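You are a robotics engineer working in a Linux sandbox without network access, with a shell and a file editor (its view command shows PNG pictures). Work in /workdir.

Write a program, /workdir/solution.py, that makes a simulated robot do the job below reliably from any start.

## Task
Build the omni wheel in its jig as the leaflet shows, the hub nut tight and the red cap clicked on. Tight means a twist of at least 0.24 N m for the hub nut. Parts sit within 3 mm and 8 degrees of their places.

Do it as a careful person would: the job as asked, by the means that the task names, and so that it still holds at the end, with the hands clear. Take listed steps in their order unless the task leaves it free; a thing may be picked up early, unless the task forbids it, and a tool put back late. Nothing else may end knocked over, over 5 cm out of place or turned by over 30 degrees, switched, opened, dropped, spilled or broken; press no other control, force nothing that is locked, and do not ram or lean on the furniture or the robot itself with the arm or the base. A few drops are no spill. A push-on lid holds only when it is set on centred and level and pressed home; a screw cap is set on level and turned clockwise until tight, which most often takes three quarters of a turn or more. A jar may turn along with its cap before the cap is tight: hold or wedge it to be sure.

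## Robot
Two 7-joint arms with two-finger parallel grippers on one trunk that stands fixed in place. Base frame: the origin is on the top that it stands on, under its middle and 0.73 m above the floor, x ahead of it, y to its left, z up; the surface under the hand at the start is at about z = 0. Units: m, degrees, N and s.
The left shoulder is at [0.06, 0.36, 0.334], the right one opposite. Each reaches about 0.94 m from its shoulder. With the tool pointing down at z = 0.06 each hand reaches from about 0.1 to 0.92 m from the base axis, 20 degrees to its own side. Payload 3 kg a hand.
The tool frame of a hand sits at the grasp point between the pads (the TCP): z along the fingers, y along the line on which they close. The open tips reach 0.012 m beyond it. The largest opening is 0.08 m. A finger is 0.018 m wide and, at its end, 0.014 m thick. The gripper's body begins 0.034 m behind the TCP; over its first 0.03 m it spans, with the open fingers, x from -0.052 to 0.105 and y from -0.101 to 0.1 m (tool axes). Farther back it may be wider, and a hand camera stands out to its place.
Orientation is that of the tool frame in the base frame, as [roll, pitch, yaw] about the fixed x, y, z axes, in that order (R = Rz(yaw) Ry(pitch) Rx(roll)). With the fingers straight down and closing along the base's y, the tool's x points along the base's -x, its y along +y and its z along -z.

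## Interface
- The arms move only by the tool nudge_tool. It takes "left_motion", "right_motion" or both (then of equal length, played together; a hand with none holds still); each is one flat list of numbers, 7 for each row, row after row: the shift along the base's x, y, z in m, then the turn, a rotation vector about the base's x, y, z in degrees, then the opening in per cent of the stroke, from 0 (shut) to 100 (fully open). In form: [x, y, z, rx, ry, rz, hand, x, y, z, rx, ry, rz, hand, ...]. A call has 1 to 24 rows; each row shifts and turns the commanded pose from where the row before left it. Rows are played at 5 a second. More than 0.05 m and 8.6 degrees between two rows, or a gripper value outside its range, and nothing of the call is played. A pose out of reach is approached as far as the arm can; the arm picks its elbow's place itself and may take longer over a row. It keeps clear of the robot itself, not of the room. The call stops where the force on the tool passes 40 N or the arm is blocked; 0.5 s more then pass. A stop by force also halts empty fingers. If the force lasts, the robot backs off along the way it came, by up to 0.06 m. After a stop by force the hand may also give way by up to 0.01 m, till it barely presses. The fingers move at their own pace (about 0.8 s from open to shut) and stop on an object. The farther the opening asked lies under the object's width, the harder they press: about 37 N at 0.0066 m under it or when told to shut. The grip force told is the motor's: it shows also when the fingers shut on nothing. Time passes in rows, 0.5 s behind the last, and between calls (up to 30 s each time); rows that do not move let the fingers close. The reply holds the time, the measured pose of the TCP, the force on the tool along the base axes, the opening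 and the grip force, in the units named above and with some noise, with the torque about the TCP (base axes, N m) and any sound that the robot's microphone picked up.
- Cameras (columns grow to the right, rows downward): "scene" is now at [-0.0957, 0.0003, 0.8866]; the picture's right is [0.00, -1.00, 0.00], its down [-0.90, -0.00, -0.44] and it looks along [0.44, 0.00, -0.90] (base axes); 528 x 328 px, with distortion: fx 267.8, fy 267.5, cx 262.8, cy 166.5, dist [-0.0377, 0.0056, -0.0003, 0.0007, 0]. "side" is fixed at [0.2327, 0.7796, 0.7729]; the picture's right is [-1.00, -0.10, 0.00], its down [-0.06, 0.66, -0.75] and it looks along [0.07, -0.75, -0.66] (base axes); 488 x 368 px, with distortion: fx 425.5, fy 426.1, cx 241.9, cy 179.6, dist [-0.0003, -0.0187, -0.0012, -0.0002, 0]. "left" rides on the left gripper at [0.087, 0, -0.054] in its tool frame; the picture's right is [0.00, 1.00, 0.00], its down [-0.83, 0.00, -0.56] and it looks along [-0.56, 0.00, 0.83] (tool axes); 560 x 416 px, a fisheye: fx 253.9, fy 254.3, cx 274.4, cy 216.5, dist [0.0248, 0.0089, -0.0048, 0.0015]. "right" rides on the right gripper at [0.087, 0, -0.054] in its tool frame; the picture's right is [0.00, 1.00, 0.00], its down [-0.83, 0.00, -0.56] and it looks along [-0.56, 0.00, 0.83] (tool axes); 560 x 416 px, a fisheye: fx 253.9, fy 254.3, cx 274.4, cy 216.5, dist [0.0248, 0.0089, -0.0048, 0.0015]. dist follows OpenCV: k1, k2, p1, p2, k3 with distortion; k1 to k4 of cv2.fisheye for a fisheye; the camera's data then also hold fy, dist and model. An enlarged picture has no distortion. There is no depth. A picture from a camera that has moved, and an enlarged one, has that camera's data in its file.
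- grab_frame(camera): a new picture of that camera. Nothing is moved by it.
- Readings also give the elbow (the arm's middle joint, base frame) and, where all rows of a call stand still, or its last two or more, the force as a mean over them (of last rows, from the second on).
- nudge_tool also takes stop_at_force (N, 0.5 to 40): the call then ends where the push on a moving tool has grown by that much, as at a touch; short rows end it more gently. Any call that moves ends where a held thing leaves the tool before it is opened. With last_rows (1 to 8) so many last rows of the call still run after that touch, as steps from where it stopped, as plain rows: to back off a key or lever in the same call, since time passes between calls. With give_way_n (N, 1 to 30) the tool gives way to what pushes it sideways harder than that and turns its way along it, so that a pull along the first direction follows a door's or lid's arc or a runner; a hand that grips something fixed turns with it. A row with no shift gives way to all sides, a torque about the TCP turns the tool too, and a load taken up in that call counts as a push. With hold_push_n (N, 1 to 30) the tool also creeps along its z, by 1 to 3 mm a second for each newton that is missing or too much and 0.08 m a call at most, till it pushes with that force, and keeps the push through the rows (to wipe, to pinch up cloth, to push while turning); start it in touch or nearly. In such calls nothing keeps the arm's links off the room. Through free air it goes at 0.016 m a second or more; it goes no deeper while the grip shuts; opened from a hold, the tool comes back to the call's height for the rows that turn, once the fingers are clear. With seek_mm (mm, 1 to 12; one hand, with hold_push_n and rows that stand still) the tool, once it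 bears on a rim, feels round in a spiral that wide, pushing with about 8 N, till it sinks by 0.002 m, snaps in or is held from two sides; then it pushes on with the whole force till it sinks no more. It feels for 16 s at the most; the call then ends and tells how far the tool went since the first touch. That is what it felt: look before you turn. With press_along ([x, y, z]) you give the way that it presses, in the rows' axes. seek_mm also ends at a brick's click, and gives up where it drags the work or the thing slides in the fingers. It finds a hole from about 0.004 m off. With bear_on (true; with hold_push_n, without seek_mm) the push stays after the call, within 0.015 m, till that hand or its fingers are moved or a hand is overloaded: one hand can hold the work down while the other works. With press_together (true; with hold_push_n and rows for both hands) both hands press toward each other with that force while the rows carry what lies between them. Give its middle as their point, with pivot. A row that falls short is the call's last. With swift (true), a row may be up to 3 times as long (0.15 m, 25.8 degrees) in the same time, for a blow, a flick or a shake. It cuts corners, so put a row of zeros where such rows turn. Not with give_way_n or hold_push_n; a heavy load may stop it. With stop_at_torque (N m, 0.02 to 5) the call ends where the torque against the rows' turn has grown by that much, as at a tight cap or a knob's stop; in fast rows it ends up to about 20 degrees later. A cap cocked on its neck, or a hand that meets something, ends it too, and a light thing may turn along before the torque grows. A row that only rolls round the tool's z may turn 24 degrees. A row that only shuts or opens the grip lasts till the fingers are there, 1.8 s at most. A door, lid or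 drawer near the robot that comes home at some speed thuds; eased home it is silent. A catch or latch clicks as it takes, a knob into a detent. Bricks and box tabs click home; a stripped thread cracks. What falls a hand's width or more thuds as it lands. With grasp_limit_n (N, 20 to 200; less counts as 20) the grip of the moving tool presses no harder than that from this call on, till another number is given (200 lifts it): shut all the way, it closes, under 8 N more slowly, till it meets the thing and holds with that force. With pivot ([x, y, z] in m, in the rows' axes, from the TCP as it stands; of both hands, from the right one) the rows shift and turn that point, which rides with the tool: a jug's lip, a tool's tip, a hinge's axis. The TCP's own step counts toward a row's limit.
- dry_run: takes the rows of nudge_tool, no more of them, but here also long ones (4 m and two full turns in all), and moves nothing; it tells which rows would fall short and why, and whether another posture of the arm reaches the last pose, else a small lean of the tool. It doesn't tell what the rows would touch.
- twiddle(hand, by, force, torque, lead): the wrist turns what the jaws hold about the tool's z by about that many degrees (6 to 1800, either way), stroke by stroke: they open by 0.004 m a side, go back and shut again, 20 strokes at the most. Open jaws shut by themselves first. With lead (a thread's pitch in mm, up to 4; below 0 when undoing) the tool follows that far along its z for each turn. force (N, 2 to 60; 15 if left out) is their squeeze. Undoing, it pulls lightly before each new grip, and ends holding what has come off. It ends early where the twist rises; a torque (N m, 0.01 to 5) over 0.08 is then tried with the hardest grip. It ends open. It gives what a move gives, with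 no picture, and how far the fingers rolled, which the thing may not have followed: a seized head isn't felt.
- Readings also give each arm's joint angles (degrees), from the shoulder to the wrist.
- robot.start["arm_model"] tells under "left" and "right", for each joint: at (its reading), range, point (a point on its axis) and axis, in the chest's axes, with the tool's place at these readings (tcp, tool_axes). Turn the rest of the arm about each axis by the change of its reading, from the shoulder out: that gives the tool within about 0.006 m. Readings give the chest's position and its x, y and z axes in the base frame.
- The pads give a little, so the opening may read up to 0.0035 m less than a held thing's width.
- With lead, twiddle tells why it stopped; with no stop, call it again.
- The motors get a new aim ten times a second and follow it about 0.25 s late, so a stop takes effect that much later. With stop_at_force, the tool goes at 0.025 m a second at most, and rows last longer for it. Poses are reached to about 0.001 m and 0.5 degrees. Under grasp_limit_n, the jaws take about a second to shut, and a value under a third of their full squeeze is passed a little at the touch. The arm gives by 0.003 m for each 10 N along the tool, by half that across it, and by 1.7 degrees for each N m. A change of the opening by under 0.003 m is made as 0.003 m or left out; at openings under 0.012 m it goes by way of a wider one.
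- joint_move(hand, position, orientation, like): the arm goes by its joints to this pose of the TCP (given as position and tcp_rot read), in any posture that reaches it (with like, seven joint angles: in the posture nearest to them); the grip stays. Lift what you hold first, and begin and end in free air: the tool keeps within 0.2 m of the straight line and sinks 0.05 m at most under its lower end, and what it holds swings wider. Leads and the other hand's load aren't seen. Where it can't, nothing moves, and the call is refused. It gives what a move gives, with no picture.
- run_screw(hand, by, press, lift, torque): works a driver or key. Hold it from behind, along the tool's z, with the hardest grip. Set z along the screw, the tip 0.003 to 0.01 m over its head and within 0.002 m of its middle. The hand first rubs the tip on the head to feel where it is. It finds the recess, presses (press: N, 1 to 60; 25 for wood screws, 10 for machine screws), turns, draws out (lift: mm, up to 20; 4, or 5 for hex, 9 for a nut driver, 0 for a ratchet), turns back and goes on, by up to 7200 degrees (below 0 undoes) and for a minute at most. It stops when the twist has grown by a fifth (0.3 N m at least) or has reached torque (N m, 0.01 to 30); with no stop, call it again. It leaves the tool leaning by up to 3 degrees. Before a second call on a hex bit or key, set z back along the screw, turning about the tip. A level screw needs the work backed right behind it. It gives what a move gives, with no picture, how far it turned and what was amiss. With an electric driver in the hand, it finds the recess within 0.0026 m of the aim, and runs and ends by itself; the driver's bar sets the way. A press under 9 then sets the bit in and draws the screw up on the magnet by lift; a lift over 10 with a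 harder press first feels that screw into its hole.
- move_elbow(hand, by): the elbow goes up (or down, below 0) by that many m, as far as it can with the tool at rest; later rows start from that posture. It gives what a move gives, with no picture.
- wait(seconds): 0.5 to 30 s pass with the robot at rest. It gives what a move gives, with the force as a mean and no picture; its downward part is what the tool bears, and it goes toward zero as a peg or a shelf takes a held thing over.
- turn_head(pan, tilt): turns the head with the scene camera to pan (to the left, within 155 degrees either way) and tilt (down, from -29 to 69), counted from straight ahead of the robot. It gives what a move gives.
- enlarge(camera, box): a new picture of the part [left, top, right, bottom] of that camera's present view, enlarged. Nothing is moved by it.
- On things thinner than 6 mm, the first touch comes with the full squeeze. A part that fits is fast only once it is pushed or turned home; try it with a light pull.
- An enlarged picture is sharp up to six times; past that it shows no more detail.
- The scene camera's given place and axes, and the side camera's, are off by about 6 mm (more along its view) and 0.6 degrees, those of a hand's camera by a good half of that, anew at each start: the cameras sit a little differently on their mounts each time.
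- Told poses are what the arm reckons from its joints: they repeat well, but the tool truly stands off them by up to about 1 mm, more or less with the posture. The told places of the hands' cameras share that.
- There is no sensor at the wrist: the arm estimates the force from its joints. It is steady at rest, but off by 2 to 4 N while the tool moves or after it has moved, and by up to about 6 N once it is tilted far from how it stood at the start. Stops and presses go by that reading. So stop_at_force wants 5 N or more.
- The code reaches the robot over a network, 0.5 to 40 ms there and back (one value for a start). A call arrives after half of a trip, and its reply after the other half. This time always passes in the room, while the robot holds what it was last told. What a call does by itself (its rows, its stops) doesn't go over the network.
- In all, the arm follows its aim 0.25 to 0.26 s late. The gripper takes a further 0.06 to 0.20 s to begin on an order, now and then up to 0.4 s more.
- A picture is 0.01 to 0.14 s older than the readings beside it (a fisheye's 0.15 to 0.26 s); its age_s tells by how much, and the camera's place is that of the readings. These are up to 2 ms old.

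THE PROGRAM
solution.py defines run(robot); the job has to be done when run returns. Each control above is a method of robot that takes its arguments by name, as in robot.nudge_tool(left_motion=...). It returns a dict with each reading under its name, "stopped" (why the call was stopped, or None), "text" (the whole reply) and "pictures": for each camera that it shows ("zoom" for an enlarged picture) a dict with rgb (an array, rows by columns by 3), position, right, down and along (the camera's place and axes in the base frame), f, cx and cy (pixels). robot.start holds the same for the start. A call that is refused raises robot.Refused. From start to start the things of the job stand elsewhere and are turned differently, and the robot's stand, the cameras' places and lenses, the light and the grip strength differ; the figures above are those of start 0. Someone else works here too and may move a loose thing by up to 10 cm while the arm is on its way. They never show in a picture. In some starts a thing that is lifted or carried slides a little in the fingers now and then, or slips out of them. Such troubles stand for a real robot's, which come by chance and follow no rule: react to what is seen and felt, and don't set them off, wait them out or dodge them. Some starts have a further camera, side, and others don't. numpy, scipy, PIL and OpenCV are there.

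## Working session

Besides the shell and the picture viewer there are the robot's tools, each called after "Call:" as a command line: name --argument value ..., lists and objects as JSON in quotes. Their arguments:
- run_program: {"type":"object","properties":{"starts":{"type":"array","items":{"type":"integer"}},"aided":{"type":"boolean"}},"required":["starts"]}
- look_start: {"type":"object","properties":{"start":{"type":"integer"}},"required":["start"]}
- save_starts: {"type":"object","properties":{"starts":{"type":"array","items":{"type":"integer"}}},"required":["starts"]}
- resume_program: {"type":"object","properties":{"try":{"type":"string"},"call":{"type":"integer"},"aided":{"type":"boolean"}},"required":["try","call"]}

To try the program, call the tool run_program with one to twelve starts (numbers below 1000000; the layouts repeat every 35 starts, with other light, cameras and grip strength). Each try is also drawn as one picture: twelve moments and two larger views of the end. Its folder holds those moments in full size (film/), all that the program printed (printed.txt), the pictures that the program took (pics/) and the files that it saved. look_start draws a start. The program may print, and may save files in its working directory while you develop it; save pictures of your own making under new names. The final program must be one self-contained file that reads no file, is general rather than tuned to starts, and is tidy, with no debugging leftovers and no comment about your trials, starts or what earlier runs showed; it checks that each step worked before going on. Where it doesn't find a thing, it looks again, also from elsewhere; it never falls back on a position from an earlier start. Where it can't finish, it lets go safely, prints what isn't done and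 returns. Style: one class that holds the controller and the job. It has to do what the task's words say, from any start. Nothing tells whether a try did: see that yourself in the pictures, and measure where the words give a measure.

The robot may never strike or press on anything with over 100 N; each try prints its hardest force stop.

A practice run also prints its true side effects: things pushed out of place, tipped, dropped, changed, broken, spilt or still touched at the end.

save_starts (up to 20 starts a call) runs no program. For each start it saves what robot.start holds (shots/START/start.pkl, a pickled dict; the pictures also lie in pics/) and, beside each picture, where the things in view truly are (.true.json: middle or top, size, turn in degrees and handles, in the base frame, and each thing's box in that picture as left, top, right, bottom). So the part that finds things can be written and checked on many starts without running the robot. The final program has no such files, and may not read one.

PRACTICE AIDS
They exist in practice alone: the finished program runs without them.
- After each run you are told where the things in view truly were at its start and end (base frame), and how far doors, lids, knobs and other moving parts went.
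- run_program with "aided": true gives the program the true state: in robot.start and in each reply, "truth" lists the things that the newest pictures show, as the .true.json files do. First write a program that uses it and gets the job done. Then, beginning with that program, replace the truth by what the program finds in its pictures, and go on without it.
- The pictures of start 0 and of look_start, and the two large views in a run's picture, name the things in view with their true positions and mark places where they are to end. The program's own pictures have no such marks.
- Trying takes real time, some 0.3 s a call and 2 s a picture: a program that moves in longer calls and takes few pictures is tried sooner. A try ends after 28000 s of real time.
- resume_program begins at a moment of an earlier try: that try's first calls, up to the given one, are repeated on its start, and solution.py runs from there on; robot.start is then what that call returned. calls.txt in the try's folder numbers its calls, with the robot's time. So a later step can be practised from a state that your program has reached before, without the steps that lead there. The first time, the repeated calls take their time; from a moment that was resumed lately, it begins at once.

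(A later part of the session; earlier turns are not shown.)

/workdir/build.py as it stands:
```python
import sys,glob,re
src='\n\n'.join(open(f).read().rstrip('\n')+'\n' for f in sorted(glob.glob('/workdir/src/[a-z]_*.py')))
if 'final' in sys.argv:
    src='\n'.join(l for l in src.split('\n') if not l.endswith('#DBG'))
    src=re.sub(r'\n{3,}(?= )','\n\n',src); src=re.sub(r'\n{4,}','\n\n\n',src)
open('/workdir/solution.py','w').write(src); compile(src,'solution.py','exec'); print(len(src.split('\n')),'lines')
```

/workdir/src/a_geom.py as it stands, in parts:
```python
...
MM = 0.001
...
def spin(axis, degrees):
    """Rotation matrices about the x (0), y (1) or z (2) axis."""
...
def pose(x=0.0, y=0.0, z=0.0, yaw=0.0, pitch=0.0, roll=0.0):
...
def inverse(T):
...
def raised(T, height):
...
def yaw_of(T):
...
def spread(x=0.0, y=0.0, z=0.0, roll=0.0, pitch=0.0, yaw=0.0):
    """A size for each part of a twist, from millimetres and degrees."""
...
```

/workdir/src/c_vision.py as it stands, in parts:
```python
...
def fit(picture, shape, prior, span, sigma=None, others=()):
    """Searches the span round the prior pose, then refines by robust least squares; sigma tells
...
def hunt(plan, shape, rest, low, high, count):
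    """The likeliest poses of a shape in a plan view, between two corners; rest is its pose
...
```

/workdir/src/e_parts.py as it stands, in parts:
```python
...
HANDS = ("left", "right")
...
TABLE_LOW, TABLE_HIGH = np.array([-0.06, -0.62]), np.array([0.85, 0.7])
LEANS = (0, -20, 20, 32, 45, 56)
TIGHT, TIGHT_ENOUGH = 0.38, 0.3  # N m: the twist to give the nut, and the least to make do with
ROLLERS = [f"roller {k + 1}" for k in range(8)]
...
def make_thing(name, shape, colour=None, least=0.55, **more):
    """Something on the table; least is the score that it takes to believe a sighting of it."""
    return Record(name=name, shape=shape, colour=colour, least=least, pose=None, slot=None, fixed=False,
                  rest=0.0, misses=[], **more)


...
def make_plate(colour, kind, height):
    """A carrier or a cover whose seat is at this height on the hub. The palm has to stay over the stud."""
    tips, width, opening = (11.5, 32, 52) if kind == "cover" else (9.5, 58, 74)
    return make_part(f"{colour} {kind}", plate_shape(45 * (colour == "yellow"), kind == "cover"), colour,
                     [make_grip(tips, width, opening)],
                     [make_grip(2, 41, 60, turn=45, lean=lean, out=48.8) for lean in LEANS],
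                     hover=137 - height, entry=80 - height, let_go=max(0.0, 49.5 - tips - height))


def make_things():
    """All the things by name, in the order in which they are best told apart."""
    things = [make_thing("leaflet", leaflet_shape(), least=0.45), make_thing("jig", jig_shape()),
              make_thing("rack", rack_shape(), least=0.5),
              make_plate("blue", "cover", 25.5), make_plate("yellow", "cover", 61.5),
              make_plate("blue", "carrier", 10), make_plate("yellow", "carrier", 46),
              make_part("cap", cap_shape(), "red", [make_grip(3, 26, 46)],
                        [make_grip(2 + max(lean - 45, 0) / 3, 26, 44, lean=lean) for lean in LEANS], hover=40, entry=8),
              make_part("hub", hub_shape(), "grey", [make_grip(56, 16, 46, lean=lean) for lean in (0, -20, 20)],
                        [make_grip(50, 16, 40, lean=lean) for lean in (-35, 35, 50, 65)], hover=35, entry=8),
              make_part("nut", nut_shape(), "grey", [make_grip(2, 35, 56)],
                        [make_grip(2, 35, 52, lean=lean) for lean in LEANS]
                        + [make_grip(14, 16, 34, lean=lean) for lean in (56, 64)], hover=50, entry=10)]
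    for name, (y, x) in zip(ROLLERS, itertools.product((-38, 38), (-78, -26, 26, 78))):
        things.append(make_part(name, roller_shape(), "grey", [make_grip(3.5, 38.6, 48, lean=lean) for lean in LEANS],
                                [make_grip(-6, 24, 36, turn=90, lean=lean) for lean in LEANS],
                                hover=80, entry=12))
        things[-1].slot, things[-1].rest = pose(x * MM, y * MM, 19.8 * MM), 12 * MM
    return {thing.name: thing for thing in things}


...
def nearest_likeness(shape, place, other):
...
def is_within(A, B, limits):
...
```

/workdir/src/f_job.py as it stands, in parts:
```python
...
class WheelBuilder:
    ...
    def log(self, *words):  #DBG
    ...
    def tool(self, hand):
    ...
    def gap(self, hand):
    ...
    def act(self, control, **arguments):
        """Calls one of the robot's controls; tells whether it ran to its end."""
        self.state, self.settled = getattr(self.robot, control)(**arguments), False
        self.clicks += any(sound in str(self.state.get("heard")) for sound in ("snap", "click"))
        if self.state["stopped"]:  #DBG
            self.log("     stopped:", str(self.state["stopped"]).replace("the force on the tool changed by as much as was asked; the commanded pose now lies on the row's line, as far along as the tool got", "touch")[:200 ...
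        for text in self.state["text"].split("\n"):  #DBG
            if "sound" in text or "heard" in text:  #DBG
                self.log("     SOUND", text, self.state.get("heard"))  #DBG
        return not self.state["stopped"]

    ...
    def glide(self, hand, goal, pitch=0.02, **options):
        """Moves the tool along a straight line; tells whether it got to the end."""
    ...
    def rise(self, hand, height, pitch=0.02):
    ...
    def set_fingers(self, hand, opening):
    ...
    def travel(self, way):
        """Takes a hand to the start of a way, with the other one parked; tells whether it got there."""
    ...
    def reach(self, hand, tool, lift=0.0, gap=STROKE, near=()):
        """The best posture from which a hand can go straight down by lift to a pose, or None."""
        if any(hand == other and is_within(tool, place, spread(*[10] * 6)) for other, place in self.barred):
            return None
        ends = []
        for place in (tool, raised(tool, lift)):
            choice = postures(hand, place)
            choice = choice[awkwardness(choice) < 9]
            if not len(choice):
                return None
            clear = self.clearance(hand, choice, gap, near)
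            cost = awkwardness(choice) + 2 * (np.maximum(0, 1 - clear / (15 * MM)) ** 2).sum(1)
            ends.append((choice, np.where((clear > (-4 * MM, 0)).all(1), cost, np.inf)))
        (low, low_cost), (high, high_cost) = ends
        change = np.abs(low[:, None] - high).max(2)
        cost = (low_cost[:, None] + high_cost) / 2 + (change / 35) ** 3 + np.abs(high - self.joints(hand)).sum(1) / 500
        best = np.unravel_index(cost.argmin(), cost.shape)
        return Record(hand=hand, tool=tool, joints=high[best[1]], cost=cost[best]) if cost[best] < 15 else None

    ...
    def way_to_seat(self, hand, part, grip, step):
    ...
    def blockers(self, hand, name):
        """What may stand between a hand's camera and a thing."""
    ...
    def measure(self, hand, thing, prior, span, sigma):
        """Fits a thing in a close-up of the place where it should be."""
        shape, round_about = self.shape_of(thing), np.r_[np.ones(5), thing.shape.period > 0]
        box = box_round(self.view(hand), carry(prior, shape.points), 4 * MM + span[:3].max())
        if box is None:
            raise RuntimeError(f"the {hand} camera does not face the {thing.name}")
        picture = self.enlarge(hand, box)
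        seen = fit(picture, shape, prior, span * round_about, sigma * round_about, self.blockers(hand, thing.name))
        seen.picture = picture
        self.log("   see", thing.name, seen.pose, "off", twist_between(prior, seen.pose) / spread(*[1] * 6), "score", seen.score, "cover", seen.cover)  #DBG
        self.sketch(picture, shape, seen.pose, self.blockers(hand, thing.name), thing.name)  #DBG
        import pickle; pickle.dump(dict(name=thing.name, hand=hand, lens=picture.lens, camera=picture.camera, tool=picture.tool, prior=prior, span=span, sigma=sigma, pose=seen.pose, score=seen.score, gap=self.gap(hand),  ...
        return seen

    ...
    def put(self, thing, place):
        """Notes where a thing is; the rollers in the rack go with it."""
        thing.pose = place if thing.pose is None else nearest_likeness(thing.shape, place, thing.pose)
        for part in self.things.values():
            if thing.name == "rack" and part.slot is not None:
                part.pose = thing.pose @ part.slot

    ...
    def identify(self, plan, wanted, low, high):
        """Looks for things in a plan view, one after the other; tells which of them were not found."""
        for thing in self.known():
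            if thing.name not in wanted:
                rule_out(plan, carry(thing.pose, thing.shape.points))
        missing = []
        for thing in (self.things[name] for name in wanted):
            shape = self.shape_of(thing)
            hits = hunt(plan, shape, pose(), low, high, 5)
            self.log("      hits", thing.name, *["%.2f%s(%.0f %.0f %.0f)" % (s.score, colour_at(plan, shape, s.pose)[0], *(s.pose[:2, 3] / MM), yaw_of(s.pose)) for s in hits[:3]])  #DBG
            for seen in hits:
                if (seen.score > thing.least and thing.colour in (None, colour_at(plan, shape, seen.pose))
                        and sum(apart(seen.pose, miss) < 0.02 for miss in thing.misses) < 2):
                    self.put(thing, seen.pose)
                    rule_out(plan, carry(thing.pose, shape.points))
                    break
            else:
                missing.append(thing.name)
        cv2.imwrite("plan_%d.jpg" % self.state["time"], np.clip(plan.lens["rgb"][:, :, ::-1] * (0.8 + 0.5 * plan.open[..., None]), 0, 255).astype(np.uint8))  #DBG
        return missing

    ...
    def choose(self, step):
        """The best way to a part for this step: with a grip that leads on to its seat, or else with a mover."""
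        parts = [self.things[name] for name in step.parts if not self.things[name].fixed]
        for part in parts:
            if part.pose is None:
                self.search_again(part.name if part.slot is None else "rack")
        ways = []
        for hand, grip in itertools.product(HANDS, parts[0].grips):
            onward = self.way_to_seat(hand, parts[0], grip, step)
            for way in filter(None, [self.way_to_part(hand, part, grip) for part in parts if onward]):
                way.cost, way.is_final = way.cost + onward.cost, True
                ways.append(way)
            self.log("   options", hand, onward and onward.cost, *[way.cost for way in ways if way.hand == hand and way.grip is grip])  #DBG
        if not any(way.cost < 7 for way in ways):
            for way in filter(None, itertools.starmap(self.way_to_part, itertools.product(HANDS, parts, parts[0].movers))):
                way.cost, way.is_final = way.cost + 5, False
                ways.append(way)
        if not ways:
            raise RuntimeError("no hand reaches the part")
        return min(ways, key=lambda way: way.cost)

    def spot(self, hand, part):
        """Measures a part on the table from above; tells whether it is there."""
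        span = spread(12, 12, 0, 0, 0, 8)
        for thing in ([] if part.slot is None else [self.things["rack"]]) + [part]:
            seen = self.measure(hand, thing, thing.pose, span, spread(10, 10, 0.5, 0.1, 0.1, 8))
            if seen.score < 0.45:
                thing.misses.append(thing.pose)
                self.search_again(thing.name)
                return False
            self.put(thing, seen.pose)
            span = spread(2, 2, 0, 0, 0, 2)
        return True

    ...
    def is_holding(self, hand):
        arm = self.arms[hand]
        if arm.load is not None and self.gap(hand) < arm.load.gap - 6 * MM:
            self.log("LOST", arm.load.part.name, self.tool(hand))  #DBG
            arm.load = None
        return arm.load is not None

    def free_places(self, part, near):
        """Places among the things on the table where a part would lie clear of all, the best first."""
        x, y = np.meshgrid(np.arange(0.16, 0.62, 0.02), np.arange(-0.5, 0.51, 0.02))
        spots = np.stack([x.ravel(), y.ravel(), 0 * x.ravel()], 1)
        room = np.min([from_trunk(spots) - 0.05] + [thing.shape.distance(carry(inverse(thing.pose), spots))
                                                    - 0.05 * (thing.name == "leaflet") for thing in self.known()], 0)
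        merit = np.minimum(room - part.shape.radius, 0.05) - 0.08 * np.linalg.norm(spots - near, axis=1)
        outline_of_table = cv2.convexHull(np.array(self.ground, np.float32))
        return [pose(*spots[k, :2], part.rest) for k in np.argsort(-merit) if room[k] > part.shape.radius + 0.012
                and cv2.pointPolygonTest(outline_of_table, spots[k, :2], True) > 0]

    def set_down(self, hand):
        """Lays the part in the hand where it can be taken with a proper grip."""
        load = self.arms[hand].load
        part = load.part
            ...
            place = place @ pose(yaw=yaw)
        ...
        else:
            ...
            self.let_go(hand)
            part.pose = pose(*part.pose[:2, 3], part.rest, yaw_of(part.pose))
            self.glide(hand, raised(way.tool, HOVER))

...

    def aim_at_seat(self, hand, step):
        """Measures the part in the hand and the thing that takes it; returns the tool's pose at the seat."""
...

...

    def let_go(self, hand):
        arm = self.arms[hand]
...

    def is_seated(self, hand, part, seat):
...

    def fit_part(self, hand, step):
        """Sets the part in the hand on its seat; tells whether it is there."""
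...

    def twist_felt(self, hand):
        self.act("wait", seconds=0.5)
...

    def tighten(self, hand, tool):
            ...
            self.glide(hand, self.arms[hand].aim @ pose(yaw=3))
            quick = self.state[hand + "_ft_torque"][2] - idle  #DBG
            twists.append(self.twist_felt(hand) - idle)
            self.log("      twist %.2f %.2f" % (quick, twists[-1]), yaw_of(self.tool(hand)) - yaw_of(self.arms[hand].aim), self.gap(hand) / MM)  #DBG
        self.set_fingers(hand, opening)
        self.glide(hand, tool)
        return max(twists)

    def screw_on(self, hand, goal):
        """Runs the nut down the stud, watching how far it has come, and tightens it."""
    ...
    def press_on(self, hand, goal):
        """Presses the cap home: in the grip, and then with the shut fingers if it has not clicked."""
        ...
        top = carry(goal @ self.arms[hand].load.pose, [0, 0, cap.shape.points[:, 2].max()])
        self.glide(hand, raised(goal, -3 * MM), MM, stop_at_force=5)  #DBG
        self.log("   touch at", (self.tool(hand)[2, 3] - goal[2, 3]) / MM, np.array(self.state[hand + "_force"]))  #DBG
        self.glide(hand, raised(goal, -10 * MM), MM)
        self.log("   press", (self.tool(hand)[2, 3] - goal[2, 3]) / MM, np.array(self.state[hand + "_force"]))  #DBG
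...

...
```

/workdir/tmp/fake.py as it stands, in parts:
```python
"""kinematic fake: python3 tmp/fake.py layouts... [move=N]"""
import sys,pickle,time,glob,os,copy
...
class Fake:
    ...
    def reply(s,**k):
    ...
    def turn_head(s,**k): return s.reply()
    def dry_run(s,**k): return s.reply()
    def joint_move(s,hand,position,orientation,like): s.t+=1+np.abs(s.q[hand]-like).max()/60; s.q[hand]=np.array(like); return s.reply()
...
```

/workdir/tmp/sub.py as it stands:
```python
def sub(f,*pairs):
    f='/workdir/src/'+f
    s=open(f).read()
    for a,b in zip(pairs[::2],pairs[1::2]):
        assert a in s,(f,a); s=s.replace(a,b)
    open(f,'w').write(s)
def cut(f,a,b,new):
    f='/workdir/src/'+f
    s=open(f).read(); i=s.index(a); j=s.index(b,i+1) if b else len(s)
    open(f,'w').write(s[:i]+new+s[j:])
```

View /workdir/tmp/a.png

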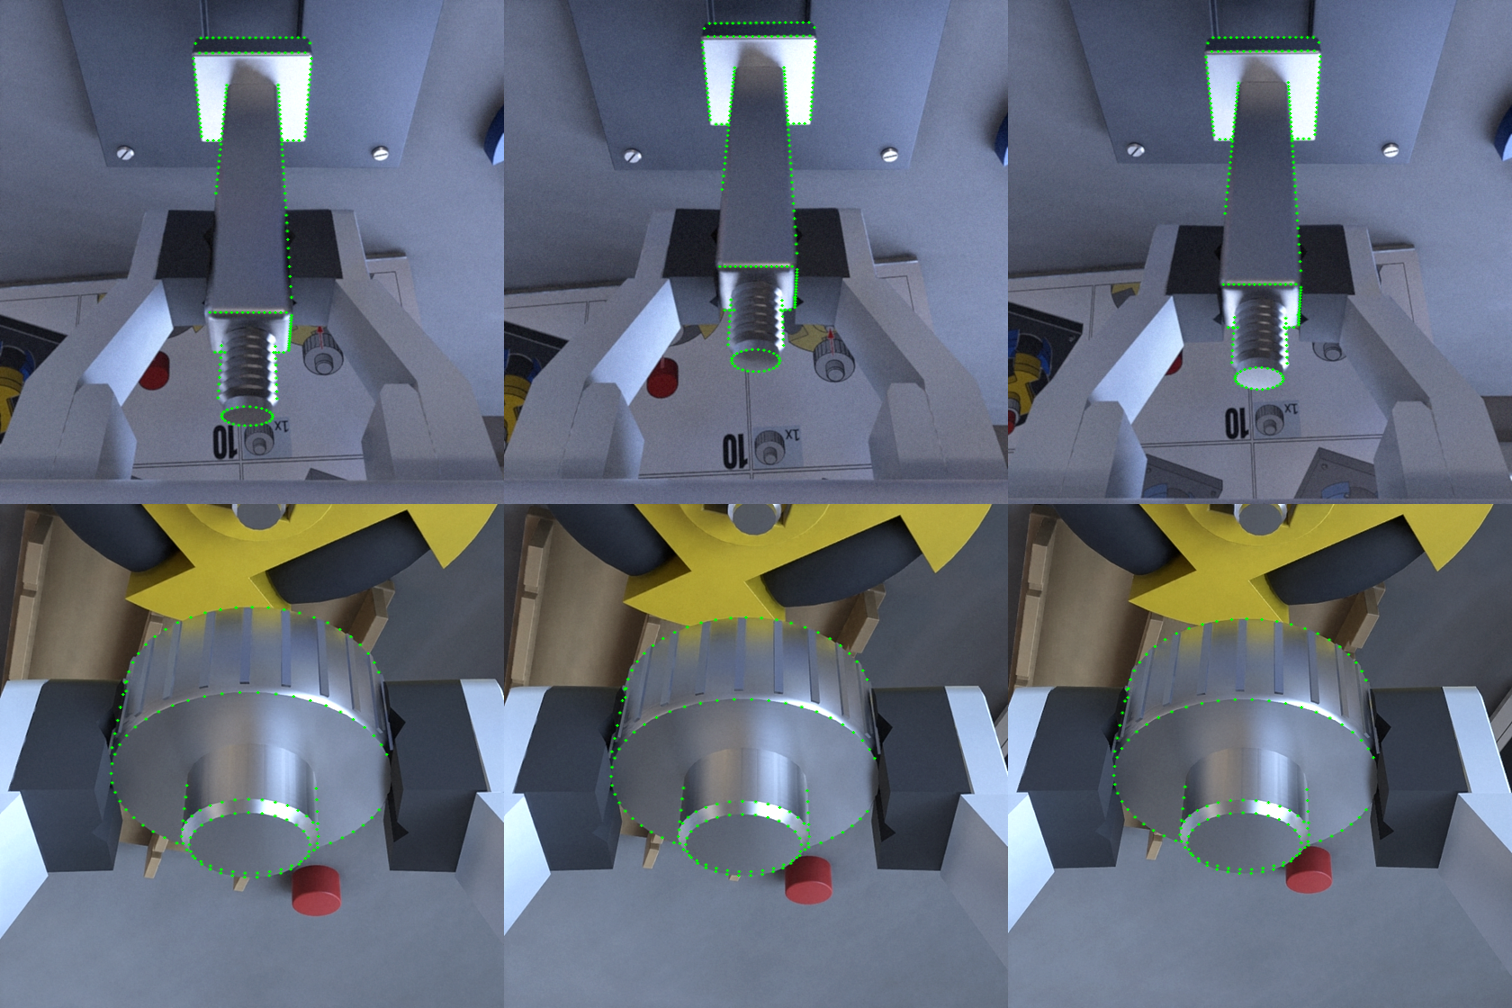

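```bash
cd /workdir && python3 - <<'E'
exec(open('tmp/sub.py').read())
sub('e_parts.py','(9.5, 58, 74)','(3, 58, 74)',
'LEANS = (0, -20, 20, 32, 45, 56)','LEANS = (0, -20, 20, 32, 45, 56, 64)',
'for lean in (56, 64)], hover=50','for lean in LEANS[-2:]], hover=50',
'''                  rest=0.0, misses=[], **more)''','''                  rests=[pose()], misses=[], **more)''',
'''        things[-1].slot, things[-1].rest = pose(x * MM, y * MM, 19.8 * MM), 12 * MM
    return {thing.name: thing for thing in things}''','''        things[-1].slot, things[-1].rests = pose(x * MM, y * MM, 19.8 * MM), [pose(z=12 * MM)]
    things = {thing.name: thing for thing in things}
    things["hub"].rests.append(pose(x=-0.04, z=19.2 * MM, pitch=98.1))
    return things''')
sub('f_job.py',
'''        seen = fit(picture, shape, prior, span * round_about, sigma * round_about, self.blockers(hand, thing.name))
''','''        others = self.blockers(hand, thing.name)
        seen = max((fit(picture, shape, prior, share * span * round_about, sigma * round_about, others)
                    for share in (0.3, 1)), key=lambda seen: seen.score)
''',
'''            hits = hunt(plan, shape, pose(), low, high, 5)
''','''            hits = sorted((seen for rest in thing.rests[:None if thing.misses else 1]
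                           for seen in hunt(plan, shape, rest, low, high, 5)), key=lambda seen: -seen.score)
''',
'''(clear > (-4 * MM, 0)).all(1), cost''','''(clear > (-14 * MM, 0)).all(1), cost''',
'''            arm.load = None
        return arm.load is not None''','''            arm.load.part.misses.append(pose(x=9))
            arm.load = None
        return arm.load is not None''',
'''        return [pose(*spots[k, :2], part.rest) for k''','''        return [pose(*spots[k, :2]) @ part.rests[0] for k''',
'''            part.pose = pose(*part.pose[:2, 3], part.rest, yaw_of(part.pose))
''','''            part.pose = pose(*part.pose[:2, 3], 0, yaw_of(part.pose)) @ part.rests[0]
''',
'''                thing.misses.append(thing.pose)
''','''                thing.misses.append(thing.pose)
                if len(thing.misses) > 1:
                    thing.slot = None
''',
'''        thing.pose = place if thing.pose is None else nearest_likeness(thing.shape, place, thing.pose)
''','''        thing.pose = place if thing.pose is None else nearest_likeness(thing.shape, place, thing.pose)
''')
cut('f_job.py','    def aim_at_seat(','    def let_go(','''    def look_at_load(self, hand):
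        """Measures how the part sits in the hand; tells whether it was made out there."""
        if not self.is_holding(hand):
            return False
        load = self.arms[hand].load
        sway = 0 if load.part.name in ROLLERS else 12
        seen = self.measure(hand, load.part, self.tool(hand) @ load.pose,
                            spread(10, 1.5, 10, 0, sway, 0), spread(10, 1.5, 10, 1, sway, 2))
        if seen.score > 0.5:
            load.pose = inverse(seen.picture.tool) @ seen.pose
        return seen.score > 0.5

    def look_at_seat(self, hand, step):
        """Measures the thing that takes the part in the hand; returns the part's pose on it."""
        load, base = self.arms[hand].load, self.things[step.base]
        seen = self.measure(hand, base, base.pose, spread(3, 3, 0, 0, 0, 2), spread(2, 2, 0.3, 0.2, 0.2, 2))
        if seen.score > 0.4:
            base.pose = seen.pose
        return nearest_likeness(load.part.shape, base.pose @ step.seat, self.tool(hand) @ load.pose)

    def lower(self, hand, seat, depth):
        """Feeds the part in the hand down to a height over its seat, pecking round about where it
        meets an edge; tells whether it got there."""
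        load = self.arms[hand].load

        def height():
            return (self.tool(hand) @ load.pose)[2, 3] - seat[2, 3]

        self.glide(hand, raised(seat, height()) @ inverse(load.pose))
        self.glide(hand, raised(seat, load.part.entry + 3 * MM) @ inverse(load.pose), stop_at_force=9)
        target = seat
        for peck in range(8):
            self.glide(hand, raised(target, depth - 1.5 * MM) @ inverse(load.pose), 2 * MM, stop_at_force=7)
            self.log("   peck", peck, "height", height() / MM, "err", ((self.tool(hand) @ load.pose)[:2, 3] - seat[:2, 3]) / MM, np.array(self.state[hand + "_force"]))  #DBG
            if not self.is_holding(hand) or height() > depth + 1.5 * MM and not self.look_at_load(hand):
                return False
            if height() < depth + 1.5 * MM:
                return True
            target = pose(*(0.45 * MM * np.sqrt(peck) * spin(2, 137.5 * peck)[:2, 0])) @ seat
            self.rise(hand, 2 * MM)
            self.glide(hand, raised(target, height()) @ inverse(load.pose))
        return False

''')
cut('f_job.py','    def fit_part(','    def twist_felt','''    def bring_to_seat(self, hand, step):
        """Lowers the part in the hand onto its seat; returns that, or None if it does not get there."""
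        load = self.arms[hand].load
        part, is_fastener = load.part, load.part.name in ("nut", "cap")
        way = self.way_to_seat(hand, part, load.grip, step)
        self.log("fit", part.name, hand, way.tool, way.joints, way.cost)  #DBG
        if not (way and self.travel(way)):
            return None
        leeway = spread(2, 2, 6, 2, 2, 9) if is_fastener else spread(8, 2, 12, 3, 8, 9)
        for attempt in range(3):
            if not (self.look_at_load(hand) and is_within(inverse(load.grip.pose), load.pose, leeway)):
                return None
            seat = self.look_at_seat(hand, step)
            if self.lower(hand, seat, part.entry if is_fastener else part.let_go):
                return seat
            self.rise(hand, seat[2, 3] + part.hover - (self.tool(hand) @ load.pose)[2, 3])
        return None

    def fit_part(self, hand, step):
        """Sets the part in the hand on its seat; tells whether it is there."""
        arm = self.arms[hand]
        part, seat = arm.load.part, self.bring_to_seat(hand, step)
        if seat is None:
            if self.is_holding(hand):
                self.set_down(hand)
            return False
        goal = seat @ inverse(arm.load.pose)
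        if part.name == "nut":
            self.screw_on(hand, goal)
        elif part.name == "cap":
            self.press_on(hand, goal)
        else:
            self.let_go(hand)
        self.glide(hand, raised(goal, part.let_go + 50 * MM))
        if not self.is_seated(hand, part, seat):
            self.log("NOT SEATED")  #DBG
            part.pose = seat  #DBG
        part.fixed = True
        return True

''')
sub('f_job.py','''        self.glide(hand, raised(goal, -3 * MM), MM, stop_at_force=5)  #DBG
        self.log("   touch at", (self.tool(hand)[2, 3] - goal[2, 3]) / MM, np.array(self.state[hand + "_force"]))  #DBG
''','',
'''            quick = self.state[hand + "_ft_torque"][2] - idle  #DBG
''','',
'''            self.log("      twist %.2f %.2f" % (quick, twists[-1]), yaw_of(self.tool(hand)) - yaw_of(self.arms[hand].aim), self.gap(hand) / MM)  #DBG
''','',
'''        self.set_fingers(hand, opening)
        self.glide(hand, tool)
''','''        self.log("      twists", np.array(twists) * 100)  #DBG
        self.set_fingers(hand, opening)
        self.glide(hand, tool)
''',
'''            self.log("   options", hand, onward and onward.cost, *[way.cost for way in ways if way.hand == hand and way.grip is grip])  #DBG
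''','',
'''            self.log("LOST", arm.load.part.name, self.tool(hand))  #DBG
''','''            self.log("LOST", arm.load.part.name, self.tool(hand)); self.robot.grab_frame(camera=hand)  #DBG
''',
'''            self.log("     stopped:", str''','''            self.log("     stopped:", *[self.tool(h) for h in HANDS if "left the tool" in self.state["stopped"] and self.arms[h].load], str''')
s=open('tmp/fake.py').read()
s=s.replace("    def dry_run(","    def grab_frame(s,**k): return s.reply()\n    def dry_run(")
open('tmp/fake.py','w').write(s)
E
python3 tmp/fake.py 6 34 51 && python3 build.py
```

```text
6 376s cpu24 The wheel is built.  [('p', 'hub', 'l', 3.9), ('p', 'nut', 'r', 9.6), ('s', 'nut', '', 1.8)] []
34 363s cpu19 The wheel is built.  [('p', 'yellow carrier', 'r', 3.7), ('p', 'roller 4', 'r', 8.0)] []
51 323s cpu21 Stopped: no hand reaches the part. Not done: cap. ['cap->[ 0.46 -0.11]', 'yellow cover->[0.63 0.25]', 'cap->[ 0.51 -0.04]'] [('p', 'roller 3', 'l', 5.5)] []
1480 lines
```

```bash
cd /workdir && ls && wc -l src/*.py solution.py && cat tmp/sum.sh && ls runs | tail -5
```

```text
build.py
dev
old
pics
runs
shots
solution.py
src
start0
tmp
    86 src/a_geom.py
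   207 src/b_shapes.py
   251 src/c_vision.py
   117 src/d_arm.py
    90 src/e_parts.py
   720 src/f_job.py
  1479 solution.py
  2950 total
for d in "$@"; do echo "== $d"; grep -h "NOT SEATED\|LOST\|peck [2-9]\|FAILED\|NO WAY\|refused\|dry run\|off aim\|SOUND\|set down\|touch at\|press\|score 0\.[0-3]\|other posture\|stopped: [^s]\|stopped: stopped.*: [^t]" $d/log.txt | cut -c1-170; done
017_start26
018_start12
018_start24
018_start34
018_start6
```

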